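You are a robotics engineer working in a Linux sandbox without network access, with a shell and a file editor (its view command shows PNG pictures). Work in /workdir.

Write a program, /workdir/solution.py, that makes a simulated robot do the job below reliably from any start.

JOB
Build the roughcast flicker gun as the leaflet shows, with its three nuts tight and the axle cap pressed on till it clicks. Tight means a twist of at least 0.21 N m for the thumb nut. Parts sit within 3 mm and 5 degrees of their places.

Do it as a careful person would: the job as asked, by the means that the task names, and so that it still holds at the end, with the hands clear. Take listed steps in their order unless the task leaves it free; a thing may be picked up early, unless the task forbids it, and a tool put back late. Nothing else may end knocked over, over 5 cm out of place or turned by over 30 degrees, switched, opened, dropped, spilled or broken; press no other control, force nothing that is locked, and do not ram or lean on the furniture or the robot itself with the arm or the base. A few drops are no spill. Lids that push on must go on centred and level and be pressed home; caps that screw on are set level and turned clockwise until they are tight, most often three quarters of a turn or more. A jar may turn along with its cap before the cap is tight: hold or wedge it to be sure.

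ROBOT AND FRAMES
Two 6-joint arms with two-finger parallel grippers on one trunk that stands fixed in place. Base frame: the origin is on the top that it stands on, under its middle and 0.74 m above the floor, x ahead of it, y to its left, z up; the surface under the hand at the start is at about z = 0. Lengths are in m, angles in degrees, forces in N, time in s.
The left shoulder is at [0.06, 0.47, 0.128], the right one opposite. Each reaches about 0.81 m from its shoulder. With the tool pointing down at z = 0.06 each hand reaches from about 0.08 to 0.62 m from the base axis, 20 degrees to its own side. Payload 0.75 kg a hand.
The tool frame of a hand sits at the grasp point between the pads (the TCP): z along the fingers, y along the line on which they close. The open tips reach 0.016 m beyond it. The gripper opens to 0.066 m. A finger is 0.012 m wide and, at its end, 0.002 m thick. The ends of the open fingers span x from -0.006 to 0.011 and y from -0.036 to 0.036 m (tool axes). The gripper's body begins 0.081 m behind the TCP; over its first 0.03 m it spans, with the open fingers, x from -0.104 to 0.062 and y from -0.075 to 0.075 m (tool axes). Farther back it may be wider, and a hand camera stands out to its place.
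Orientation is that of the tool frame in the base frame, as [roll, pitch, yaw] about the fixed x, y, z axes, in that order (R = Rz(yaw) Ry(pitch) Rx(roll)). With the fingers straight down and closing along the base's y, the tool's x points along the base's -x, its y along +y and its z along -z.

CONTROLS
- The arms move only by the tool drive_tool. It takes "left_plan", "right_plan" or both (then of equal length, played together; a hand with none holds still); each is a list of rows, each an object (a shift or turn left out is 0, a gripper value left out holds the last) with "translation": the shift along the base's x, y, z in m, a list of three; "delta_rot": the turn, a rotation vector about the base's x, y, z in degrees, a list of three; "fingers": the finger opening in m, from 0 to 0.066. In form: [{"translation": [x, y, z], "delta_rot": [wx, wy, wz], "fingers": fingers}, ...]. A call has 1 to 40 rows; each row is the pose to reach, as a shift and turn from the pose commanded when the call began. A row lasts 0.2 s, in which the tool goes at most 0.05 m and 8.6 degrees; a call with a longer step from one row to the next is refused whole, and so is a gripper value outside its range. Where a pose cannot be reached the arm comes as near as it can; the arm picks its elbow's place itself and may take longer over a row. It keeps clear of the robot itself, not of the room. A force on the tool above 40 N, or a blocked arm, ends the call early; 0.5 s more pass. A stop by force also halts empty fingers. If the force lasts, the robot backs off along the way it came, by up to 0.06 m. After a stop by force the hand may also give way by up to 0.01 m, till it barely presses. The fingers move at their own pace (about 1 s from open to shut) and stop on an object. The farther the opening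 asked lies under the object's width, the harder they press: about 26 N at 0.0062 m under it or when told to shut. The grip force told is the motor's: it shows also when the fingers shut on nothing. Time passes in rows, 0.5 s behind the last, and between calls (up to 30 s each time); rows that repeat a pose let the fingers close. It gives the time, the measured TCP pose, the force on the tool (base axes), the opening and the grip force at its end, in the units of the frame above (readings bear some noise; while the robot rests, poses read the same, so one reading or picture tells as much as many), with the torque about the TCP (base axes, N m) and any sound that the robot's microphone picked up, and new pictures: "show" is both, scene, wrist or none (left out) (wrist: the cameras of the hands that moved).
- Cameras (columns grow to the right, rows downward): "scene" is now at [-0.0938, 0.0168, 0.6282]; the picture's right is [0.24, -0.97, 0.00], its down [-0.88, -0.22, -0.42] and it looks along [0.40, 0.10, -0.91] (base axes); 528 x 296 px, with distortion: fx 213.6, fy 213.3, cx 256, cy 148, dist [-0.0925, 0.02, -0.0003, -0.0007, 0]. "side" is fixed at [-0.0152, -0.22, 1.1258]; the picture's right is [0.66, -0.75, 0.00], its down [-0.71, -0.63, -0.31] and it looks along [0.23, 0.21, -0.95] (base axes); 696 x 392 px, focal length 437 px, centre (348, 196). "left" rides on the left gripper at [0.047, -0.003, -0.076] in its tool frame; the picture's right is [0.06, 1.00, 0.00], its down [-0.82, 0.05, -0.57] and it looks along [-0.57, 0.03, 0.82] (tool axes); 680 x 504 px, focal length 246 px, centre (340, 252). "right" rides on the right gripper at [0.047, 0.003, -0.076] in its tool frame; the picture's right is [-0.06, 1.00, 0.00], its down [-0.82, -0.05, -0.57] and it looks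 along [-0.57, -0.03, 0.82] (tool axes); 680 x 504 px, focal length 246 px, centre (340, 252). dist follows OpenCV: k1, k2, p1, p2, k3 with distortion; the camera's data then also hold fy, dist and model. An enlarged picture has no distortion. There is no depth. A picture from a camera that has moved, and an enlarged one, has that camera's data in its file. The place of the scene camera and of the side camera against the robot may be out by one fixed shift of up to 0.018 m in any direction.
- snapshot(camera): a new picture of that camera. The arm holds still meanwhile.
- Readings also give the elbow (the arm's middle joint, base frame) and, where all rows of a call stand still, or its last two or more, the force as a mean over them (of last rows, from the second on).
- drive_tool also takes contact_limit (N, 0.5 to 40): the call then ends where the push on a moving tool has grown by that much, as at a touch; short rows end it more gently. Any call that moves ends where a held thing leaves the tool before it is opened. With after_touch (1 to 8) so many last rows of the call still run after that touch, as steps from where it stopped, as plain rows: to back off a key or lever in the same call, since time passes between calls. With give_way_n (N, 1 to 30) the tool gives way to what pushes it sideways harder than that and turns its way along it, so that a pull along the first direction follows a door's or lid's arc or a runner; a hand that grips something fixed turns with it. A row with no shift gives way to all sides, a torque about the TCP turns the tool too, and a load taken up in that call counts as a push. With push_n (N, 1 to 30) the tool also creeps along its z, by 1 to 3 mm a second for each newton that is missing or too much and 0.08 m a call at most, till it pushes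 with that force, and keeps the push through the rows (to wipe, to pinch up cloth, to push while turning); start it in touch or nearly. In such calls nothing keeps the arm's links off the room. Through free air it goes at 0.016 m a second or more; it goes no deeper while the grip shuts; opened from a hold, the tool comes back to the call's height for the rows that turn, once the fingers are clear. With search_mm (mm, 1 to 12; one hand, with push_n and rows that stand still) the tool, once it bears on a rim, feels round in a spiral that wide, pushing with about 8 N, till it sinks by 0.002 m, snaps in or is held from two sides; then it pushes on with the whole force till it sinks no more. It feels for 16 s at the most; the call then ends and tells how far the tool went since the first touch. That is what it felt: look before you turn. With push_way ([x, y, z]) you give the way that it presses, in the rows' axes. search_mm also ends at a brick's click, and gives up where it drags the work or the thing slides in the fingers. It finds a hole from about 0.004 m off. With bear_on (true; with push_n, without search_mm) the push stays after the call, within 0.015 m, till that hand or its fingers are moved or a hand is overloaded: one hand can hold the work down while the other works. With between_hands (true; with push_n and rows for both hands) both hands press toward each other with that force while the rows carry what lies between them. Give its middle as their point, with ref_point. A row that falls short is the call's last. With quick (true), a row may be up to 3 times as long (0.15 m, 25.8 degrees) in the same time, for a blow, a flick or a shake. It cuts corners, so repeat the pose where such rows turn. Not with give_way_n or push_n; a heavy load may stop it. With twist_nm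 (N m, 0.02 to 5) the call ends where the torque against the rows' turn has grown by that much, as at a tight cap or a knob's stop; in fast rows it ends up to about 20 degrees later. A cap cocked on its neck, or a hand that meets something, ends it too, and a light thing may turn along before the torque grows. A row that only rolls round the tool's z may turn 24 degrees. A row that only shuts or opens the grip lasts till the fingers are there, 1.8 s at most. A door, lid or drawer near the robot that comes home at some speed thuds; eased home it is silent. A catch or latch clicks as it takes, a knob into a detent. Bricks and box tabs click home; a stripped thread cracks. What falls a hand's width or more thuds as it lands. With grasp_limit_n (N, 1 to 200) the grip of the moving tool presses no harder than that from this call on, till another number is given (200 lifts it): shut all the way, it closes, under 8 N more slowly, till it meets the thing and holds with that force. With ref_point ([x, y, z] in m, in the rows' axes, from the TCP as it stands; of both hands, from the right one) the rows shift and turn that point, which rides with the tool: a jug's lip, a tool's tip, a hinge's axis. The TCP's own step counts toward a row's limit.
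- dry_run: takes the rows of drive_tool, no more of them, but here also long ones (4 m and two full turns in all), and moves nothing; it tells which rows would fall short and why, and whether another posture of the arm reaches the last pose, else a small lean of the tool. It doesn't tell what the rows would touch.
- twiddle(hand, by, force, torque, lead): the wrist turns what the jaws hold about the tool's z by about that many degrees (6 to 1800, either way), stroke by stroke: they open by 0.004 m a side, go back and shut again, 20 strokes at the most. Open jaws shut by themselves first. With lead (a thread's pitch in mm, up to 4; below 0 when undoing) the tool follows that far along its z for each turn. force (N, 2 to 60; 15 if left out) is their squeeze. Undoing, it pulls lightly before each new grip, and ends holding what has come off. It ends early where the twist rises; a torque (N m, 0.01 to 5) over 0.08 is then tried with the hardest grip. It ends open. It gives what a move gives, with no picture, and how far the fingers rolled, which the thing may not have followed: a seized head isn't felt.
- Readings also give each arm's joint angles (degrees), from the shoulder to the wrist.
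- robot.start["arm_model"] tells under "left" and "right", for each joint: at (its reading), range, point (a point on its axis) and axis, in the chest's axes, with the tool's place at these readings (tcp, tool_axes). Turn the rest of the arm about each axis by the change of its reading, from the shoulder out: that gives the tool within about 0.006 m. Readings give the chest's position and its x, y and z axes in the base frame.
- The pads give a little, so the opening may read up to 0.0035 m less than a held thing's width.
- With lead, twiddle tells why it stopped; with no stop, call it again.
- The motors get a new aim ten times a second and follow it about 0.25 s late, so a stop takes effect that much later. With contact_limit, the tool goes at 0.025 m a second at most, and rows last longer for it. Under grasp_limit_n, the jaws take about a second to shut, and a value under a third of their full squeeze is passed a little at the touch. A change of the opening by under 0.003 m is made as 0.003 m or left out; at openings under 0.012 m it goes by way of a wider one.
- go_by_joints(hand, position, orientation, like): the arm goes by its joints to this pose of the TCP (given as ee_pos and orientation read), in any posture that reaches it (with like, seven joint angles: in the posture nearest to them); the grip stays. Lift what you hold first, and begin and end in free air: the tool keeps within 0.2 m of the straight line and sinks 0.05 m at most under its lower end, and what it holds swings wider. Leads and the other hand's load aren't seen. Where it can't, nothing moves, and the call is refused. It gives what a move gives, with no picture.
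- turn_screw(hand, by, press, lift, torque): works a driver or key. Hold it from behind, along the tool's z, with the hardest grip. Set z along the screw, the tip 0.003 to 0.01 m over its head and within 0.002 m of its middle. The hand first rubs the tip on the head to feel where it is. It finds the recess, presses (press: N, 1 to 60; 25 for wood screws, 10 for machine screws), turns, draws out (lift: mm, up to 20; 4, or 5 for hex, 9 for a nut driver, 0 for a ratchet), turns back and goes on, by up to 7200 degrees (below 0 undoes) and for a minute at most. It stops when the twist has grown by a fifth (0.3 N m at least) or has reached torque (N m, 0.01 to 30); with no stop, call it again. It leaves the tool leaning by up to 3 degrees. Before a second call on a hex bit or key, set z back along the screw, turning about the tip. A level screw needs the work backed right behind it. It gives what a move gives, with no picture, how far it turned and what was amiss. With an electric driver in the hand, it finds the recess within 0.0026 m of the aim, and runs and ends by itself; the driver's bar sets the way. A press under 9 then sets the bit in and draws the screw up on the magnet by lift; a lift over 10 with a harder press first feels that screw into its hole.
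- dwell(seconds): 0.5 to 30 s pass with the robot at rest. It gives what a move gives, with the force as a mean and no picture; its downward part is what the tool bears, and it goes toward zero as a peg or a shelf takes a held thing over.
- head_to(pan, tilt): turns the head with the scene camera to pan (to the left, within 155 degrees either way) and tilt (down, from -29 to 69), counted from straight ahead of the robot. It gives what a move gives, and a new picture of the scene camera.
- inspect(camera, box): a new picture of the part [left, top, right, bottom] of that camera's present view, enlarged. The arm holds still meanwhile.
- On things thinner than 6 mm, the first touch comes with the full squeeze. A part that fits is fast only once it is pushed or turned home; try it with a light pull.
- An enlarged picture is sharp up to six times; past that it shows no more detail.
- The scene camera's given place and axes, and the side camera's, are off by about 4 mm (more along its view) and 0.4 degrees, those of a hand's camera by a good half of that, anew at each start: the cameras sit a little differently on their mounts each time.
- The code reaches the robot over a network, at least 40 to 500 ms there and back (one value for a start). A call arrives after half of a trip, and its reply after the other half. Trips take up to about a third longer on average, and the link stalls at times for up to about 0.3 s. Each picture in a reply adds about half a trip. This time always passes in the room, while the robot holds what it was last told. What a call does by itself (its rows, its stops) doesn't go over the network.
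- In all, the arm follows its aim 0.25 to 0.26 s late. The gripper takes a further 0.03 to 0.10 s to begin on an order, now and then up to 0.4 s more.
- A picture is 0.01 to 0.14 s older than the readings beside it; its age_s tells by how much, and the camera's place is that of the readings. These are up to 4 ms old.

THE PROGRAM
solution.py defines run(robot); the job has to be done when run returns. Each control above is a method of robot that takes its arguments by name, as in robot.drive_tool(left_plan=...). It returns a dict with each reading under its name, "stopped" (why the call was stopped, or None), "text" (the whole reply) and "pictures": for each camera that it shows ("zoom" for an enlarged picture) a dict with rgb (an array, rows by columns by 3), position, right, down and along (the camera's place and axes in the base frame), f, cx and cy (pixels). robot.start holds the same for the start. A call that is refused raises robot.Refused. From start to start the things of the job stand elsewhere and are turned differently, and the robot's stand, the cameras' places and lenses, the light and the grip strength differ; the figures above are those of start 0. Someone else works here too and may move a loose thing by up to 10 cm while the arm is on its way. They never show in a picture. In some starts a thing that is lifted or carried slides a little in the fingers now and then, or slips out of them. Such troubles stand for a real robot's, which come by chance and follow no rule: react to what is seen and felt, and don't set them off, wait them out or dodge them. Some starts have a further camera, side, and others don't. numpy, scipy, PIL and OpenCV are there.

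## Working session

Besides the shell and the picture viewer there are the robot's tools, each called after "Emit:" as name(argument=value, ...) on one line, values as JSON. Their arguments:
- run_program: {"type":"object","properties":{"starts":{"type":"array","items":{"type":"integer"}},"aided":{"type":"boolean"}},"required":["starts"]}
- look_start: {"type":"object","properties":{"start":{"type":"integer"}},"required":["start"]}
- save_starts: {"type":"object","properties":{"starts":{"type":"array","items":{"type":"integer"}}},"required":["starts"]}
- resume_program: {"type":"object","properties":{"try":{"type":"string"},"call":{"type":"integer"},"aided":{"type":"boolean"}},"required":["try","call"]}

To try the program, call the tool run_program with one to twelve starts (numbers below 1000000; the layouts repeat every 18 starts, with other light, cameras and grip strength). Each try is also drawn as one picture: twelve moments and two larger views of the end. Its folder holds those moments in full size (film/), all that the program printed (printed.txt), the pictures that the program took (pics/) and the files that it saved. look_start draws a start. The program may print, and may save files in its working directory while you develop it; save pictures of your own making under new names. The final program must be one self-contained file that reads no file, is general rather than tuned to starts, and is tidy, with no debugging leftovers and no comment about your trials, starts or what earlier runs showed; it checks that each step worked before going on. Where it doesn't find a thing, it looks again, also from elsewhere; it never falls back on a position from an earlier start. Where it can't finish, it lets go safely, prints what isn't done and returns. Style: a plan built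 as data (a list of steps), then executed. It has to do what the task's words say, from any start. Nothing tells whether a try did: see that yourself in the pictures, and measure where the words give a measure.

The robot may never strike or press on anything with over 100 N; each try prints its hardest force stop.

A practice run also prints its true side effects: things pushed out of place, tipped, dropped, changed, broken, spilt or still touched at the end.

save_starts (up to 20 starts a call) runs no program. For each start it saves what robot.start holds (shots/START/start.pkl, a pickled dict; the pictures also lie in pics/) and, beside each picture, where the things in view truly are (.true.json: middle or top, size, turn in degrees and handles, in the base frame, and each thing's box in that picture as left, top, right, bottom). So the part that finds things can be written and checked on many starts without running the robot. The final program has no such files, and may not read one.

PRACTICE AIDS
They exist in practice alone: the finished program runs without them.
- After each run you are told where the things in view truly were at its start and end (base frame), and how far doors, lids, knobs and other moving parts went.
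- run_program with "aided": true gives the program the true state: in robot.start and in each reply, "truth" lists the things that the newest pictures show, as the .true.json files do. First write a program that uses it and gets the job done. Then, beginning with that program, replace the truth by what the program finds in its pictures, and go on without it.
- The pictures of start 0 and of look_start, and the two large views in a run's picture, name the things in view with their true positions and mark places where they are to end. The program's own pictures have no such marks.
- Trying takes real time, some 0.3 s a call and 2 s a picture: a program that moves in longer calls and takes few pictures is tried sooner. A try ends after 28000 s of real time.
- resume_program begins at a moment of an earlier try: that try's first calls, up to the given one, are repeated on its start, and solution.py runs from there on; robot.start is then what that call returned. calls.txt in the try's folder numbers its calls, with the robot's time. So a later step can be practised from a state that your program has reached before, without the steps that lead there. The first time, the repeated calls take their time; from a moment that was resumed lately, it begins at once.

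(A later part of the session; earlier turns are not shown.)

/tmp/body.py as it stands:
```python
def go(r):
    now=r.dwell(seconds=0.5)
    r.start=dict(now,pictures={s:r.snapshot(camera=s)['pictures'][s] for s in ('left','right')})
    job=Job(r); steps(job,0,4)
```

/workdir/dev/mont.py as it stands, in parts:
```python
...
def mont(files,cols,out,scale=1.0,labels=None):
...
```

```bash
cd /workdir; cat src/i_worker.py src/h_grips.py
```

```text
# ---------------------------------------------------------------- looking, taking and letting go

GATE = np.array([0.9, 1.0, 0.8, 0.9, -0.9, 1.2])
FULL_GRIP, FIRM_GRIP, LIGHT_GRIP = 200, 23, 14
STANDS = [(STAND, shift(*at[:2])) for at in SHOULDER.values()]


def apart(kind, a, b):
    """How far two poses of a part differ: the shift, and the turn as far as it shows."""
    middle = SHAPES[kind].middle
    spin = wrap(yaw_of(inv(a) @ b), GRIPS[kind].symmetry) if GRIPS[kind].symmetry > 30 else 0
    return norm(apply(a, middle) - apply(b, middle)), max(abs(spin), tilt_of(inv(a) @ b))


class Worker:
    """Finds parts, takes them and puts them down.

    `held` tells for an arm what it holds, and where in its tool frame. `clues` tells where a kind of part last
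    went missing, `hints` where the head saw something like it, and `ghosts` which finds came to nothing.
    """

    def __init__(self, robot):
        self.rig = Rig(robot)
        self.arms, self.held, self.clues, self.hints, self.ghosts = list(self.rig.arms.values()), {}, {}, {}, []
        self.bench = Bench(self.arms, [Thing('post', np.eye(4))], [high for _, high in TABLE])

    def part(self, arm):
        return arm.tool @ self.held[arm][1]

    def carry(self, arm, pose):
        """The tool's pose that brings what it holds to a pose."""
        return pose @ inv(self.held[arm][1])

    def load(self, arm):
        """The points that ride on an arm's tool."""
        if arm not in self.held:
            return hand_points(arm.width)
        thing, place = self.held[arm]
        return np.r_[hand_points(arm.width), apply(place, thing.shape.skin[::3])]

    def covers(self, arm, *ignored):
        for holder, (thing, _) in self.held.items():
            thing.pose = self.part(holder)
        return arm.body() + [t.body for t in self.bench.things if t not in ignored and t.kind not in ('post', 'leaflet')]

    def travel(self, arm, goal, skirt=False):
        """Goes round everything to a pose or a posture. Skirting, it passes beside the gun if it can, not over it."""
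        goal = arm.flaws.solve(goal) if goal.ndim == 2 else goal
        if np.isnan(goal).any():
            raise Trouble('the %s arm cannot reach a pose' % arm.side)
        arm.regain()
        for gun in (self.bench.frame.pose[:2, 3], np.inf) if skirt else [np.inf]:
            way = self.bench.space(arm, gun=gun).route(arm.goal, goal, self.load(arm))
            if way is not None:
                return arm.play(way, 45, rest=1)
        raise Trouble('no free way for the %s arm' % arm.side)

    def park(self, *arms):
        for arm in arms:
            if abs(arm.goal - self.rig.rest(arm.side)).max() > 1:
                self.travel(arm, self.rig.rest(arm.side))

    def rise(self, arm):
        """Draws the hand and its load up, clear of the gun if they are near it."""
        tool, points = arm.tool, apply(arm.tool, self.load(arm))
        near = points[norm(points[:, :2] - self.bench.frame.pose[:2, 3], axis=1) < 130]
        height = max(AXLE_TOP + 12 - near[:, 2].min(initial=np.inf), 120 - tool[2, 3], 15)
        goal = shift(z=height) @ tool
        if arm not in self.held:
            goal = arm.leant(shift(*-tool[:3, 2] * 10) @ shift(z=-10) @ goal)
        arm.move(goal, 15, free=False, rest=1)

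    def look_around(self):
        self.park(*self.arms)
        self.locate_gun(self.arms[0])
        self.hints = survey(self.rig.overview(), self.bench.things, STANDS, self.ghosts)

    def forget(self, thing, pose):
        self.bench.things.remove(thing)
        self.clues[thing.kind] = apply(pose, thing.shape.middle)[:2]

    def disown(self, thing):
        self.forget(thing, thing.pose)
        self.ghosts.append(thing)

    def search(self, kind):
        """Looks for a part from the hands, first near its last place and where the head cannot see."""
        bodies = STANDS + [t.body for t in self.bench.things]
        spots = table_points(20).reshape(-1, 3) + (0, 0, 5)
        reach = np.min([norm(spots[:, :2] - at[:2], axis=1) for at in SHOULDER.values()], 0)
        spots = spots[(reach > GUARD_RADIUS) & (reach < 680) & (norm(spots, axis=1) > 70)]
        worth = 1.03 - np.mean([self.rig.head_view(self.rig.lens).clear(spots + d, bodies) for d in circle(10, 0, n=4)], 0)
        worth *= np.where((abs(spots[:, :2] - (350, 0)) < (290, 470)).all(1), 1, 0.05)
        for known, radius, weight in (self.clues, 150, 1), (self.hints, 40, 30):
            worth += weight * np.exp(-(norm(spots[:, :2] - known.get(kind, np.inf), axis=1) / radius) ** 2)
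        places = []
        for arm, x, y, swing in itertools.product(self.arms, range(100, 600, 80), range(-80, 681, 80), (-50, 0, 50)):
            q = self.rig.posture(arm.side, x, y, 215, swing, 10 if x < 400 else 25)
            if q[2] > 30 and self.bench.space(arm).gap(q, hand_points(OPEN)) >= 20:
                view = arm.glance(q)
                seen = view.clear(spots, bodies + arm.jaws(arm.flaws.tool(q), OPEN), 20)
                places.append((arm, q, seen & (unit(view.pose[:3, 3] - spots)[:, 2] > 0.72)))
        for _ in range(10):
            arm, q, seen = max(places, key=lambda place: worth @ place[2])
            worth[seen] *= 0.02
            self.park(*(other for other in self.arms if other is not arm))
            arm.grip(OPEN)
            self.travel(arm, q)
            survey(arm.overview(), self.bench.things, STANDS + arm.jaws(), self.ghosts)
            TRACE('search', kind, arm.side, arm.tool)
            if self.bench.all('loose', kind):
                return
        self.ghosts.clear()
        raise Trouble('no %s is to be seen' % kind)

    def sight(self, arm, thing, doubt, spot=None, wide=None, rivals=()):
        """Fits a thing in a wide picture of the hand's camera and in one enlarged on it, or on a spot of it.

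        Rivals are other poses that it may have. What is loose has to rest on the table.
        """
        views, covers, doubt = [wide or arm.look()], self.covers(arm, thing), np.array(doubt)
        loose = thing.state == 'loose'

        def seek():
            near, far = (fit(thing.shape, thing.pose, doubt * k, views, covers, spot) for k in (1, 3))
            return far if far.merit > near.merit + 0.05 else near

        def rating(found):
            return found.merit - 0.15 * loose * abs(thing.shape.bottom(found.pose) - thing.shape.bottom(thing.pose))

        rough = seek()
        points = thing.shape.hull if spot is None else np.r_[circle(14, -10), circle(14, 8)] + spot
        points = apply(rough.pose if rough.likely else thing.pose, points)
        if views[0].shows(points).mean() > 0.3:
            views.append(arm.look(points))
        if thing.kind == 'hood':
            views.append(self.rig.head_look(points))
        found = best_of(seek(), fit(thing.shape, rough.pose, np.minimum(doubt, 6 * rough.spread + 0.3), views, covers, spot))
        aside = apply(found.pose - thing.pose, thing.shape.middle)[:2] * (loose and found.likely)
        for pose in rivals if loose or not found.sure else ():
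            pose, steep = shift(*aside) @ pose, abs(pose[2, :3])
            spread = np.r_[2.5 - 2 * steep, 0.7 + 8 * steep] if loose else np.array((3, 3, 3, 6, 6, doubt[5]))
            other = fit(thing.shape, fit(thing.shape, pose, spread, views, covers).pose, spread / 3, views, covers)
            if (other.sure or loose and other.likely) and rating(other) > rating(found) + 0.08:
                found = other
        TRACE('sight', thing, found, views, covers)
        return found

    def locate_gun(self, arm):
        """Lets the head see whether the gun has slid, and seeks it on the whole table if it is gone."""
        gun = self.bench.all('fitted')
        mark, covers = (self.bench.all('fitted', 'plate') + [self.bench.frame])[0], self.covers(arm, *gun)

        def near(pose, *doubts):
            for d in doubts:
                riders = [(t.shape, pose @ inv(mark.pose) @ t.pose) for t in gun if t is not mark]
                found = fit(mark.shape, pose, (d, d, 0.3, 0.05, 0.05, d / 1.5), [view], covers + riders)
                pose = found.pose
            return found

        view = self.rig.head_look(apply(mark.pose, mark.shape.hull))
        found = best_of(near(mark.pose, 2), near(mark.pose, 8, 2))
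        TRACE('sight', mark, found, [view], self.covers(arm, mark))
        if not found.likely:
            view, rests = self.rig.overview(), [upright(0, 0, mark.pose[2, 3], yaw) for yaw in ANY_WAY]
            finds = [near(T, 5, 2) for T in itertools.islice(scan(view, mark.kind, rests, 5, [], covers), 3)]
            found = best_of(found, *(f for f in finds if f.sure and f.seen > 0.4))
            TRACE('gun sought', found.pose, found.merit, found.seen)
        if found.likely:
            self.bench.shift_gun(mark.pose, found.pose)

    def take(self, hold):
        arm, thing = hold.arm, hold.thing
        self.park(*(other for other in self.arms if other is not arm))
        thing.pose, thing.girth = hold.pose, hold.width
        arm.grip(min(hold.width + 26, OPEN))
        self.travel(arm, hold.backing @ thing.pose @ hold.grip)
        standing = 4, 4, 0.8, 0.4, 0.4, YAW_DOUBT.get(thing.kind, 3)
        found = self.sight(arm, thing, (3, 3, 3, 2, 2, standing[5]) if thing.askew else standing, rivals=thing.tumbles())
        if not found.likely:
            self.disown(thing)
            raise Trouble('the %s is not where it was' % thing.kind)
        spin = yaw_of(inv(hold.pose) @ found.pose)
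        thing.pose = found.pose @ turn('z', wrap(spin, GRIPS[thing.kind].symmetry) - spin)
        if max(apart(thing.kind, hold.pose, found.pose)) > 9:
            raise Moved('the %s has moved' % thing.kind)
        aim = tool = thing.pose @ hold.grip
        for gain in (0.8, 0.6, 0):
            arm.move(shift(*hold.backing[:3, 3] * 0.4) @ aim, 12)
            arm.move(aim, 8, free=False, rest=1)
            miss = untwist(inv(tool) @ arm.tool)[:3]
            TRACE('at grip', gain, miss)
            if abs(miss[::2]).max() < 2.5:
                break
            aim = aim @ shift(*-gain * np.clip(miss, -5, 5))
        if norm((arm.tool - tool)[:3, 3]) > 6.5:
            raise Trouble('the hand does not get to the %s' % thing.kind)
        arm.grip(0, grasp_limit_n=FULL_GRIP)
        TRACE('shut', arm.width, untwist(inv(tool) @ arm.tool))
        if not -4.5 < arm.width - hold.width < 4.5:
            arm.grip(min(max(arm.width, hold.width) + 20, OPEN))
            raise Trouble('the fingers did not close on the %s' % thing.kind)
        thing.state, self.held[arm] = 'held', (thing, inv(arm.tool) @ thing.pose)
        arm.move(shift(z=LIFT) @ tool, 12, rest=1)
        if self.bench.on_gun(thing):
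            self.rise(arm)
        try:
            self.inspect_held(arm)
        except Trouble:
            if thing.shape.bottom(hold.pose) < 10 and not self.bench.on_gun(thing) and arm.width > 0.5 * hold.width:
                arm.move(tool, 6, free=False, contact_limit=12)
                self.release(arm, found.pose, 'loose')
            raise

    def inspect_held(self, arm, wide=None):
        """Sees how a part sits in the hand; tells whether that is much as it was thought."""
        thing, place = self.held[arm]
        if arm.width < 0.6 * thing.girth - 2:
            raise Lost('the %s is not in the hand' % thing.kind)
        slid = [arm.tool @ pivoted(place, angle) for angle in range(-48, 49, 12)]
        slid += [shift(z=-sunk) @ arm.tool @ place for sunk in (10, 20, 30) if thing.shape.high[2] > 2 * sunk]
        found = self.sight(arm, thing, (1.5, 1.5, 1.5, 2, 2, GRIPS[thing.kind].play), wide=wide, rivals=slid)
        if not found.likely:
            raise Trouble('the %s is not seen in the hand' % thing.kind)
        self.held[arm] = thing, inv(arm.tool) @ found.pose
        TRACE('in hand', arm.width, untwist(inv(place) @ self.held[arm][1]))
        return max(apart(thing.kind, place, self.held[arm][1])) < 5

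    def release(self, arm, pose, state):
        thing = self.held.pop(arm)[0]
        thing.pose, thing.state = pose, state
        arm.grip(thing.girth + 12)

    def put_down(self, arm, place):
        """Puts the held part on the table."""
        thing = self.held[arm][0]
        self.travel(arm, self.carry(arm, shift(z=30) @ place), skirt=True)
        with contextlib.suppress(Trouble):
            self.inspect_held(arm)
        arm.move(self.carry(arm, shift(z=10) @ place), 8, free=False)
        arm.move(self.carry(arm, shift(z=-3) @ place), 4, free=False, rest=1)
        self.release(arm, place, 'loose')
        self.rise(arm)
        found = self.sight(arm, thing, (2, 2, 1, 0.5, 0.5, GRIPS[thing.kind].play), rivals=thing.tumbles())
        if found.likely:
            thing.pose = found.pose

    def free_hands(self):
        """Brings both arms to rest with nothing in them."""
        for arm in self.arms:
            if abs(arm.goal - self.rig.rest(arm.side)).max() > 1:
                self.rise(arm)
            if arm in self.held:
                self.put_down(arm, self.bench.place_for(arm, *self.held[arm], self.load(arm)))
        self.park(*self.arms)
# ---------------------------------------------------------------- ways to hold the parts

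Grip = namedtuple('Grip', 'width spots tilts best_tilt symmetry play')
Spot = namedtuple('Spot', 'x y z heading roll', defaults=[0])
Take = namedtuple('Take', 'cost arm pose spec spot tilt')
Hold = namedtuple('Hold', 'cost arm thing pose grip width backing spin drop')
ROUND = range(0, 360, 15)
LEANS = (-30, -20, -10, 0, 10, 20, 30, 40, 45)
STEEP = (-130, -90, -60, -40, 50, 60, 75, 90, 140)


def around(heights, headings=ROUND):
    """Spots for the fingertips on a part's axis."""
    return [Spot(0, 0, z, heading) for z in heights for heading in headings]


def on_wall(heights, angles):
    """Spots for the fingertips on the hood's wall."""
    return [Spot(*polar(66.1, a), z, a + side) for z in heights for a in angles for side in (90, 270)]


GRIPS = {
    'shaft': Grip(13.6, around((95, 115, 135), range(0, 360, 90)), (10, 20, 30, 40), 25, 90, 0.2),
    'wheel': Grip(32, around((10.5,)), LEANS, 5, 90, 2),
    'spacer': Grip(30, around((3,)), LEANS, 5, 15, 0.01),
    'handle': Grip(29, around((76, 60)), (0, 10, 20, 30, 45), 20, 15, 0.01),
    'bar': Grip(13.6, around((99, 85)), LEANS[3:], 15, 15, 0.01),
    'hood': Grip(1.8, on_wall((93,), range(165, 271, 15)), LEANS, 0, 360, 2),
    'plate': Grip(36, around((9,)), LEANS, 5, 360, 2),
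    'nut': Grip(27, around((3,), range(15, 360, 30)), LEANS, 0, 30, 3),
    'crank': Grip(30, around((8,)), LEANS, 5, 360, 2),
    'cap': Grip(20, around((4,)), LEANS, 0, 15, 0.01),
}
RIGHTING_GRIPS = {
    'hood': [Grip(1.8, on_wall((5, 95), range(105, 271, 15)), (-140, -130, -40, 40, 50, 140), 0, 360, 2)],
    'crank': [Grip(22, [Spot(65.6, 0, 26, a) for a in ANY_WAY], [*range(-135, -44, 15), *range(45, 136, 15)], 5, 360, 2),
              Grip(7.6, [Spot(x, 0, -1.3, a, 90) for x in (30, 40) for a in ANY_WAY], (-90, 90), 0, 360, 2)],
}


def grip_pose(spot, tilt):
    """The tool in a part's frame, with the lowest corner of its fingers at the spot's height."""
    pads = shift(spot.x, spot.y, spot.z + abs(polar(5, tilt)).sum())
    return pads @ pointing(spot.heading, tilt) @ turn('z', spot.roll) @ shift(*-PAD)


def pivoted(place, angle):
    """A part's place in the tool frame, after it has turned between the pads."""
    return shift(*PAD) @ turn('y', angle) @ shift(*-PAD) @ place


def raised(T, heights):
    return np.array([shift(z=h) @ T for h in heights])


def strain(arm, poses):
    """How awkward these tool poses are for an arm; infinite where it cannot take them."""
    q = arm.flaws.solve(np.asarray(poses))
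    if not ((q > JOINT_LOW + 3) & (q < JOINT_HIGH - 2)).all() or q[:, 2].min() < 24 or np.ptp(q, axis=0).max() > 60:
        return np.inf
    over = np.maximum([(45 - q[:, 2]) / 12, (35 - q[:, 4]) / 15, (abs(q[:, 5]) - 120) / 50, (-50 - q[:, 1]) / 30], 0)
    return ((over ** 2).sum(0) + (q[:, 3] / 45) ** 2 + abs(q[:, 5]) / 400).max()


Step = namedtuple('Step', 'name action kind at seat guide top mouths wiggle', defaults=[None] * 6 + [4])
HOVER, LIFT = 24.0, 50.0


class Holds:
    """The ways to take a thing where it is. Whim adds chance, so that a hold that has failed need not come again."""

    def __init__(self, bench, thing, whim=0.0):
        self.thing, self.poses, self.specs = thing, [thing.pose], [GRIPS[thing.kind]]
        self.floor = thing.shape.bottom(thing.pose) if bench.on_gun(thing) else 0.0
        self.spaces = {arm: (bench.space(arm, thing), bench.space(arm)) for arm in bench.arms}
        if thing.fallen:
            self.specs = [self.specs[0]._replace(tilts=STEEP)] + RIGHTING_GRIPS.get(thing.kind, [])
            if thing.kind in ('handle', 'bar', 'spacer'):
                self.poses.append(thing.pose @ shift(z=thing.shape.high[2]) @ turn('x', 180))
        self.takes, self.rooms = [], {}
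        for arm, pose, spec in itertools.product(bench.arms, self.poses, self.specs):
            for spot, tilt in itertools.product(spec.spots, spec.tilts):
                tool = pose @ grip_pose(spot, tilt)
                cost = strain(arm, raised(tool, (0, LIFT))) if tilt_of(tool) > 115 else np.inf
                if cost < np.inf:
                    self.takes.append(Take(cost + whim * bench.rng.random(), arm, pose, spec, spot, tilt))

    def approach(self, take):
        """The hold that a take gives, with the cost of its narrowness, or None if the hand has no room for it.

        On the gun the hand comes straight down between the rods, and the fingertips may skim what the thing rests on.
        """
        arm, width, fallen = take.arm, take.spec.width, self.thing.fallen
        (others, everything), grip = self.spaces[arm], grip_pose(take.spot, take.tilt)
        grip = grip @ shift(z=-np.clip(1.3 * (self.floor + 2.5 - FINGERS[0].bottom(take.pose @ grip)), 0, 7))
        tool, hand = take.pose @ grip, hand_points(min(width + 26, OPEN))
        closing = np.concatenate([hand_points(width + spare) for spare in (0, 9, 18)])
        if apply(tool, hand)[:, 2].min() < self.floor + 0.5 - 2 * fallen:
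            return None
        backs = np.outer((45, 65, 85, 110), unit((0, 0, 1) - tool[:3, 2]))
        if self.floor > 2:
            hand, closing = (points[apply(tool, points)[:, 2] > self.floor + 7] for points in (hand, closing))
            backs = np.outer((50, 80, 110, 140, 170), (0, 0, 1))
        for back in backs:
            if everything.gap(arm.flaws.solve(shift(*back) @ tool), hand) > 9:
                way = arm.flaws.solve(np.array([shift(*back * k / 3) @ tool for k in range(3)] + [shift(z=LIFT) @ tool]))
                gap = min(others.gap(way[0], closing) + 1, *(others.gap(q, hand) for q in way))
                if gap > 3 and not (fallen and min(everything.gap(q, hand) for q in way[:3]) < 3):
                    return Hold(((20 - gap) / 9) ** 2, arm, self.thing, take.pose, grip, width, shift(*back), 0, 0)
                break
        return None

    def toward(self, seat, top=None):
        """The best hold to carry the thing over the height `top` and lower it toward a seat, or None.

        Without a top, the seat is a place on the table.
        """
        rise, leeway = HOVER + (10 if top is None else top - seat[2, 3]), 60 if self.thing.fallen and top is None else 18
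        drops = np.r_[np.arange(0, rise - HOVER, 6), rise - 10, rise + 10][::-1]

        @functools.cache
        def put_strain(arm, spot, tilt):
            return strain(arm, raised(seat @ grip_pose(spot, tilt), (max(rise - 100, 0), rise + 10)))

        @functools.cache
        def put_room(arm, spot, tilt, width):
            reached = np.inf
            for drop, q in zip(drops, arm.flaws.solve(raised(seat @ grip_pose(spot, tilt), drops))):
                if self.spaces[arm][0].gap(q, hand_points(width + 4), 6) < 2.8:
                    break
                reached = drop
            return reached if reached <= max(min(rise - HOVER - 20, 75), 0) else np.inf

        options, best = [], None
        for k, take in enumerate(self.takes):
            if self.rooms.get(k, True) and (top is None or take.spec is self.specs[0]):
                cost = take.cost + ((take.tilt - take.spec.best_tilt) / leeway) ** 2
                for spin in range(0, 360, take.spec.symmetry):
                    turned = take.spot._replace(heading=(take.spot.heading + spin) % 360)
                    options.append((cost + put_strain(take.arm, turned, take.tilt), k, turned))
        for cost, k, turned in sorted(options):
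            take, least = self.takes[k], best.cost if best else np.inf
            if cost >= least:
                break
            drop = put_room(take.arm, turned, take.tilt, take.spec.width)
            cost += drop / 25
            if cost < least:
                hold = self.rooms[k] = self.rooms[k] if k in self.rooms else self.approach(take)
                if hold and cost + hold.cost < least:
                    best = hold._replace(cost=cost + hold.cost, spin=turned.heading - take.spot.heading, drop=drop)
        return best


class Bench:
    """What is known of the table, and plans for taking the parts and placing them."""

    def __init__(self, arms, things, walls):
        self.arms, self.things, self.walls = arms, things, walls
        self.rng = np.random.default_rng(0)

    def all(self, state, kind=None):
        return [t for t in self.things if t.state == state and kind in (None, t.kind)]

    @property
    def frame(self):
        return self.all('fitted', 'frame')[0]

    def on_gun(self, thing):
        return (floor([self.frame], thing.points[::3]) > 0).any()

    def space(self, arm, *ignored, gun=np.inf):
        return Space(arm, [t for t in self.things if t not in ignored and t.state != 'held'], self.walls, gun)

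    def seat(self, step, spin=0.0):
        """Where a part is to end. What goes on the shaft follows the shaft."""
        frame = self.frame.pose
        if step.guide != 'shaft':
            return upright(*apply(frame, (*step.at, 0))[:2], step.seat, yaw_of(frame) + spin)
        top = self.all('fitted', 'shaft')[0].pose @ shift(z=SHAFT_TOP - BASE_TOP)
        return upright(*top[:2, 3], step.seat, yaw_of(frame) + wrap(yaw_of(top) - yaw_of(frame), 90) + spin)

    def shift_gun(self, old, new):
        """Slides the frame and all that is on it over the table, as some pose on it is seen to have changed."""
        spin = yaw_of(new @ inv(old))
        change = upright(*(new - turn('z', spin) @ old)[:2, 3], 0, spin)
        for thing in self.all('fitted'):
            thing.pose = change @ thing.pose

    def spare_places(self, thing, lying=False):
        """Free poses on the table for a thing, those within easy reach first."""
        spec, points = GRIPS[thing.kind], thing.shape.skin[::3]
        others = cKDTree(np.concatenate([t.points for t in self.things if t is not thing])[:, :2])
        yaws = yaw_of(self.frame.pose) + (np.arange(0, 360, 45) if lying or spec.symmetry == 360 else np.zeros(1))
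        rests, options = laid(thing.kind) if lying else [np.eye(4)], []
        for x, y, yaw, rest in itertools.product(range(120, 521, 40), range(-280, 281, 40), yaws, rests):
            pose = upright(x, y, 0, yaw) @ rest
            room = others.query(apply(pose, points)[:, :2], distance_upper_bound=70)[0].min()
            if room > 25:
                options.append((np.hypot(x - 220, y / 1.5) - 3 * min(room, 70), pose))
        return [pose for _, pose in sorted(options, key=lambda o: o[0])]

    def place_for(self, arm, thing, place, load):
        """A spare place on which an arm can stand the thing that it holds, or else lay it, or else set it aslant."""
        space = self.space(arm)
        for lean, lying in itertools.product((0, 15, -15, 30, -30, 45, -45), (False, True)):
            for spare, spin in itertools.product(self.spare_places(thing, lying), range(0, 360, GRIPS[thing.kind].symmetry)):
                pose = spare @ turn('z', spin) @ inv(place) @ pivoted(place, lean)
                pose = shift(z=-thing.shape.bottom(pose)) @ pose
                tools = raised(pose @ inv(place), (2, 40))
                if strain(arm, tools) < 2 and all(space.gap(q, load) > 8 for q in arm.flaws.solve(tools)):
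                    return pose
        raise Trouble('there is no room to put the %s down' % thing.kind)

    def detour(self, thing, step, later, limit, whim):
        """A hold and a spare place that bring a thing to where the bench `later` has a hold for its step.

        None if there are none, or if the two holds together would be no better than one that costs `limit`.
        """
        def onward(place):
            """What it costs to get on from a spare place: to the seat or, for a part that lies there, onto its foot."""
            double = Thing(thing.kind, place)
            then = Holds(Bench(self.arms, [t for t in later.things if t is not thing] + [double], self.walls), double)
            direct = then.toward(later.seat(step), step.top)
            righting = double.fallen and next(filter(None, map(then.toward, feet[:120])), None)
            return min(direct.cost if direct else np.inf, righting.cost + 3 if righting else np.inf)

        holds, feet, best, least = Holds(self, thing, whim), self.spare_places(thing), None, limit - 1.5
        for places in (feet, self.spare_places(thing, True) if thing.fallen else []):
            found, firsts = 0, ((holds.toward(place), place) for place in (() if best else places))
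            for first, place in itertools.islice((way for way in firsts if way[0]), 60):
                rest = onward(place) if first.cost < least else np.inf
                found += rest < least
                if first.cost + rest < least:
                    best, least = (first, place @ turn('z', first.spin)), first.cost + rest
                if found == 4:
                    break
        return best

    def ahead(self, steps):
        """The bench as it will be after these steps."""
        left = [t for t in self.things if t.state != 'loose' or all(s.kind != t.kind for s in steps)]
        later = Bench(self.arms, left, self.walls)
        for step in steps:
            later.things.append(Thing(step.kind, later.seat(step)))
            later.things[-1].state = 'fitted'
        return later
```

```bash
cd /workdir; cat dev/build.py dev/drop.py dev/full.py dev/logger.py; awk 'length>125 {print FILENAME": "FNR": "length}' src/*.py
```

```text
# python3 dev/build.py body.py : library + dev logger + test body -> solution.py
import sys,glob
src='\n\n'.join(open(f).read().rstrip('\n')+'\n' for f in sorted(glob.glob('/workdir/src/*.py')))
if len(sys.argv)==1:
    src=''.join(l for l in src.splitlines(True) if not l.lstrip().startswith('TRACE('))
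    assert 'TRACE' not in src
else:
    src+='\n\n'+open('/workdir/dev/logger.py').read()+'\n'+open(sys.argv[1]).read()
open('/workdir/solution.py','w').write(src)
compile(src,'solution.py','exec')
GROUPS=[('shaft','spacer','plate','cap'),('bar','wheel','nut','crank'),('handle','hood','nut','cap')]
def go(r):
    seed=int(abs(r.start['left_ee_pos'][0])*1e4+abs(r.start['right_ee_pos'][1])*1e4+r.start['pictures']['left']['rgb'].sum())
    rng=np.random.default_rng(seed); todo=set(GROUPS[seed%3]); job=Job(r); call=job.rig.call
    def hooked(name,**kw):
        for arm,(thing,_) in job.held.items():
            rows=kw.get(arm.side+'_plan')
            if rows and len(rows)>=12 and thing.kind in todo and PLAN[DEV['k']].action=='mount' and np.linalg.norm(rows[-1]['translation'])>0.12:
                k=int(rng.integers(0,0.35*len(rows))); todo.remove(thing.kind)
                rows[k]['fingers']=(arm.width+12)/1000; rows[k+5]['fingers']=0.0
                TRACE('TROUBLE (test drop)',thing.kind,k,len(rows))
        return call(name,**kw)
    job.rig.call=hooked
    steps(job)
def go(r): steps(Job(r))
import pickle,time,traceback,os
np.set_printoptions(precision=2,suppress=True,linewidth=200)
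class Logged:
    def __init__(s,r): s._r=r; s.start=r.start; s.Refused=r.Refused; s.log=[]; s.tag=''; s.last=r.start
    def __getattr__(s,n):
        if n.startswith('_'): raise AttributeError(n)
        def f(**kw):
            t=time.time(); r=getattr(s._r,n)(**kw); s.log.append((n,s.tag,kw,{k:v for k,v in r.items() if k!='pictures'},time.time()-t))
            if 'time_s' in r: s.last=r
            return r
        return f
    def save(s): pickle.dump(({k:v for k,v in s.start.items() if k!='pictures'},s.log),open('log.pkl','wb'))
DEV={'n':0,'base':0}
OUT=open('trace.txt','w')
def fmt(a):
    if isinstance(a,(float,np.floating)): return '%.2f'%a
    if isinstance(a,np.ndarray) and a.shape==(4,4): return '<%.1f %.1f %.1f y%.1f t%.1f>'%(*a[:3,3],yaw_of(a),tilt_of(a))
    if isinstance(a,tuple): return '('+' '.join(fmt(x) for x in a)+')'
    return str(a)
def pack(v): return (cv2.imencode('.jpg',v.rgb,[cv2.IMWRITE_JPEG_QUALITY,97,cv2.IMWRITE_JPEG_SAMPLING_FACTOR,cv2.IMWRITE_JPEG_SAMPLING_FACTOR_444])[1],v.pose,v.f,v.cx,v.cy)
def named(covers):
    names={id(v):k for k,v in SHAPES.items()}; names.update({id(FINGERS[0]):'f0',id(FINGERS[1]):'f1',id(STAND):'stand',id(PALM):'palm',id(LIMB):'limb'})
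    return [(names[id(s)],T) for s,T in covers]
def TRACE(what,*a):
    r=DEV['r']; head='%d %.0fs'%(len(r.log)+DEV['base'],r.last['time_s'])
    if what=='sight':
        thing,found,views,covers=a; DEV['n']+=1
        os.makedirs('sights',exist_ok=True)
        pickle.dump(dict(kind=thing.kind,guess=thing.pose,pose=found.pose,views=[pack(v) for v in views],covers=named(covers)),open('sights/%03d.pkl'%DEV['n'],'wb'))
        print(head,'sight#%d'%DEV['n'],thing.kind,fmt(found.pose),'d',untwist(inv(thing.pose)@found.pose).round(1),'m %.2f/%.2f seen %.2f'%(found.score,found.firm,found.seen),file=OUT,flush=True)
    else: print(head,what,*[fmt(x) for x in a],file=OUT,flush=True)
survey0=survey
def survey(view,things,covers,ghosts=()):
    before=[(t.kind,t.pose,t.state) for t in things]; old=list(things); DEV['n']+=1; os.makedirs('sights',exist_ok=True)
    pickle.dump(dict(view=pack(view),things=before,covers=named(covers)),open('sights/%03d_survey.pkl'%DEV['n'],'wb'))
    hints=survey0(view,things,covers,ghosts)
    TRACE('survey#%d'%DEV['n'],'gone',*[(t.kind,t.pose) for t in old if t not in things],'new',*[(t.kind,t.pose) for t in things if t not in old],'missing',[k for k,l in LOOKS.items() if sum(t.kind==k for t in things)<l.count],hints)
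    return hints
def save_state(job,name):
    r=DEV['r']; rig=job.rig; call=len(r.log)+DEV['base']; b=job.bench
    d=dict(call=call,head=rig.head_flaw,lens=rig.lens,walls=b.walls,things=[{k:v for k,v in t.__dict__.items() if k!='shape'} for t in b.things],
        arms={s:dict({k:v for k,v in a.__dict__.items() if k not in('rig','flaws')},values=a.flaws.values) for s,a in rig.arms.items()},
        held={a.side:(b.things.index(t),p) for a,(t,p) in job.held.items()},start={'pictures':{k:dict(v,rgb=np.zeros_like(v['rgb'])) for k,v in r.start['pictures'].items()}},
        job={k:v for k,v in job.__dict__.items() if k not in('rig','bench','arms','held','ghosts')})
    import gzip
    pickle.dump(d,gzip.open('state_%s.pkl'%name,'wb',1)); TRACE('STATE',name,call)
def load_state(r,path):
    import gzip
    d=pickle.load(gzip.open(path,'rb')); DEV['base']=d['call']
    now=r.start; r.start=dict(now,pictures=d['start']['pictures'])
    job=Job.__new__(Job); d['job'].pop('clicked',0); d['job'].setdefault('clues',{}); d['job'].setdefault('hints',{}); d['job'].setdefault('ghosts',[]); job.__dict__.update(d['job']); rig=job.rig=Rig.__new__(Rig); rig.robot=r; rig.heard=''; rig.lens=d['lens']; rig.head_flaw=d['head']; rig.arms={}
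    for s,v in d['arms'].items():
        a=Arm.__new__(Arm); a.flaws=Flaws(s,v.pop('values')); a.__dict__.update(v); a.rig=rig; rig.arms[s]=a
    job.arms=list(rig.arms.values()); job.bench=Bench(job.arms,[],d['walls'])
    for v in d['things']: t=Thing(v['kind'],v['pose']); t.__dict__.update(v); job.bench.things.append(t)
    job.held={rig.arms[s]:(job.bench.things[i],p) for s,(i,p) in d['held'].items()}
    if 'time_s' not in r.last: r.last=dict(time_s=0)
    DEV['job']=job
    return job
def steps(job,first=0,last=99):
    DEV['job']=job
    for k in range(first,min(last+1,len(PLAN))):
        DEV['k']=k; job.do(PLAN[k]); save_state(job,'s%d'%k); DEV['r'].save()
    print('DONE')
def run(robot):
    r=DEV['r']=Logged(robot); t=time.time()
    try: go(r)
    except Exception as e:
        print('step',DEV.get('k'),repr(e)); traceback.print_exc(file=OUT)
        if 'job' in DEV: save_state(DEV['job'],'crash')
    finally: r.save(); OUT.flush(); print('wall %.0f cpu %.0f calls %d'%(time.time()-t,time.process_time(),len(r.log)))
src/j_job.py: 171: 129
```

```bash
cd /workdir; ls runs/058_start133 runs/058_start133/film; ls runs/058_start133/pics | sed -n '480,505p'; sed -n '205,228p' runs/058_start133/calls.txt | cut -c1-220; cat dev/mont.py dev/end.py | head -60
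```

```text
runs/058_start133:
calls.txt
film
film.png
pics
printed.txt
solution.py

runs/058_start133/film:
00_0s.png
01_35s.png
02_73s.png
03_143s.png
04_226s.png
05_330s.png
06_525s.png
07_725s.png
08_950s.png
09_1118s.png
10_1305s.png
11_1481s.png
661_zoom.png
670_left.json
670_left.png
671_zoom.json
671_zoom.png
677_left.json
677_left.png
678_zoom.json
678_zoom.png
679_zoom.json
679_zoom.png
681_left.json
681_left.png
682_zoom.json
682_zoom.png
683_zoom.json
683_zoom.png
690_left.json
690_left.png
691_zoom.json
691_zoom.png
698_left.json
698_left.png
699_zoom.json
699_zoom.png
706_left.json
205 402.4 s drive_tool
206 403.7 s drive_tool
207 408.0 s drive_tool
208 409.1 s drive_tool
209 411.4 s drive_tool
210 411.6 s snapshot
211 412.0 s inspect
212 414.0 s drive_tool
213 424.5 s drive_tool
214 424.6 s snapshot
215 425.0 s inspect
216 429.0 s drive_tool
217 430.4 s drive_tool
218 431.4 s go_by_joints
219 434.6 s drive_tool
220 434.7 s inspect
221 435.1 s inspect
222 435.4 s inspect
223 435.6 s inspect
224 435.9 s inspect
225 436.1 s inspect
226 436.4 s inspect
227 436.6 s inspect
228 436.9 s inspect
import sys,glob
from PIL import Image, ImageDraw
def mont(files,cols,out,scale=1.0,labels=None):
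    ims=[Image.open(f).convert('RGB') if isinstance(f,str) else Image.fromarray(f) for f in files]
    ims=[i.resize((int(i.width*scale),int(i.height*scale)),Image.LANCZOS) if scale!=1 else i for i in ims]
    w=max(i.width for i in ims); h=max(i.height for i in ims)
    W=Image.new('RGB',(w*cols,h*((len(ims)+cols-1)//cols)))
    d=ImageDraw.Draw(W)
    for k,i in enumerate(ims):
        W.paste(i,((k%cols)*w,(k//cols)*h))
        t=labels[k] if labels else (files[k].split('/')[-1] if isinstance(files[k],str) else str(k))
        d.text(((k%cols)*w+3,(k//cols)*h+3),t,fill=(255,255,0))
    W.save(out)
if __name__=='__main__':
    mont(sys.argv[3:],int(sys.argv[1]),'/tmp/m.png',float(sys.argv[2]))
import pickle,sys
for run in sys.argv[1:]:
    start,log=pickle.load(open(run+'/log.pkl','rb'))
    last={}
    for i,(n,tag,kw,r,t) in enumerate(log):
        seen={}
        for th in r.get('truth') or []: seen.setdefault(th['name'],[]).append(th)
        for k,v in seen.items(): last[k]=(i,v)
    print(run[-11:],len(log),' '.join('%s@%d %s'%(k.split()[-1],i,[(round(t['centre'][2]*1000),t['yaw'],t.get('tilt')) for t in v]) for k,(i,v) in last.items() if any(w in k for w in('crank','frame','cap','plate'))))
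```

```bash
cd /workdir; ls runs/058_start133/pics | grep png | awk -F_ '$1>=205 && $1<=240' | tr '\n' ' '; cat runs/058_start133/printed.txt; python3 - <<'E'
import sys,glob
sys.path.insert(0,'/workdir/dev')
from mont import mont
fs=[];ls=[]
for s in range(123,135):
    d='/workdir/runs/058_start%d'%s
    fs.append(sorted(glob.glob(d+'/film/*.png'))[-1]); ls.append(str(s))
from PIL import Image
print([Image.open(f).size for f in fs])
mont(fs,4,'/tmp/m.png',0.7,ls)
E
```

```text
205_zoom.png 206_zoom.png 208_right.png 209_zoom.png 210_zoom.png 218_right.png 219_zoom.png 222_right.png 223_zoom.png 229_right.png 230_zoom.png 231_zoom.png 233_right.png 234_zoom.png 235_zoom.png third spacer: the right arm was stopped: stopped in row 3 (right hand): the force on the tool passed its limit at 41 N (the readings are from after the stop); the commanded pose is now the measured one
tighten the first nut: it bears 0.46 N m
tighten the second nut: it bears 0.36 N m
tighten the third nut: the nut slid out of the fingers
tighten the third nut: it bears 0.34 N m
The flicker gun is built.
[(640, 400), (640, 400), (640, 400), (640, 400), (640, 400), (640, 400), (640, 400), (640, 400), (640, 400), (640, 400), (640, 400), (640, 400)]
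```

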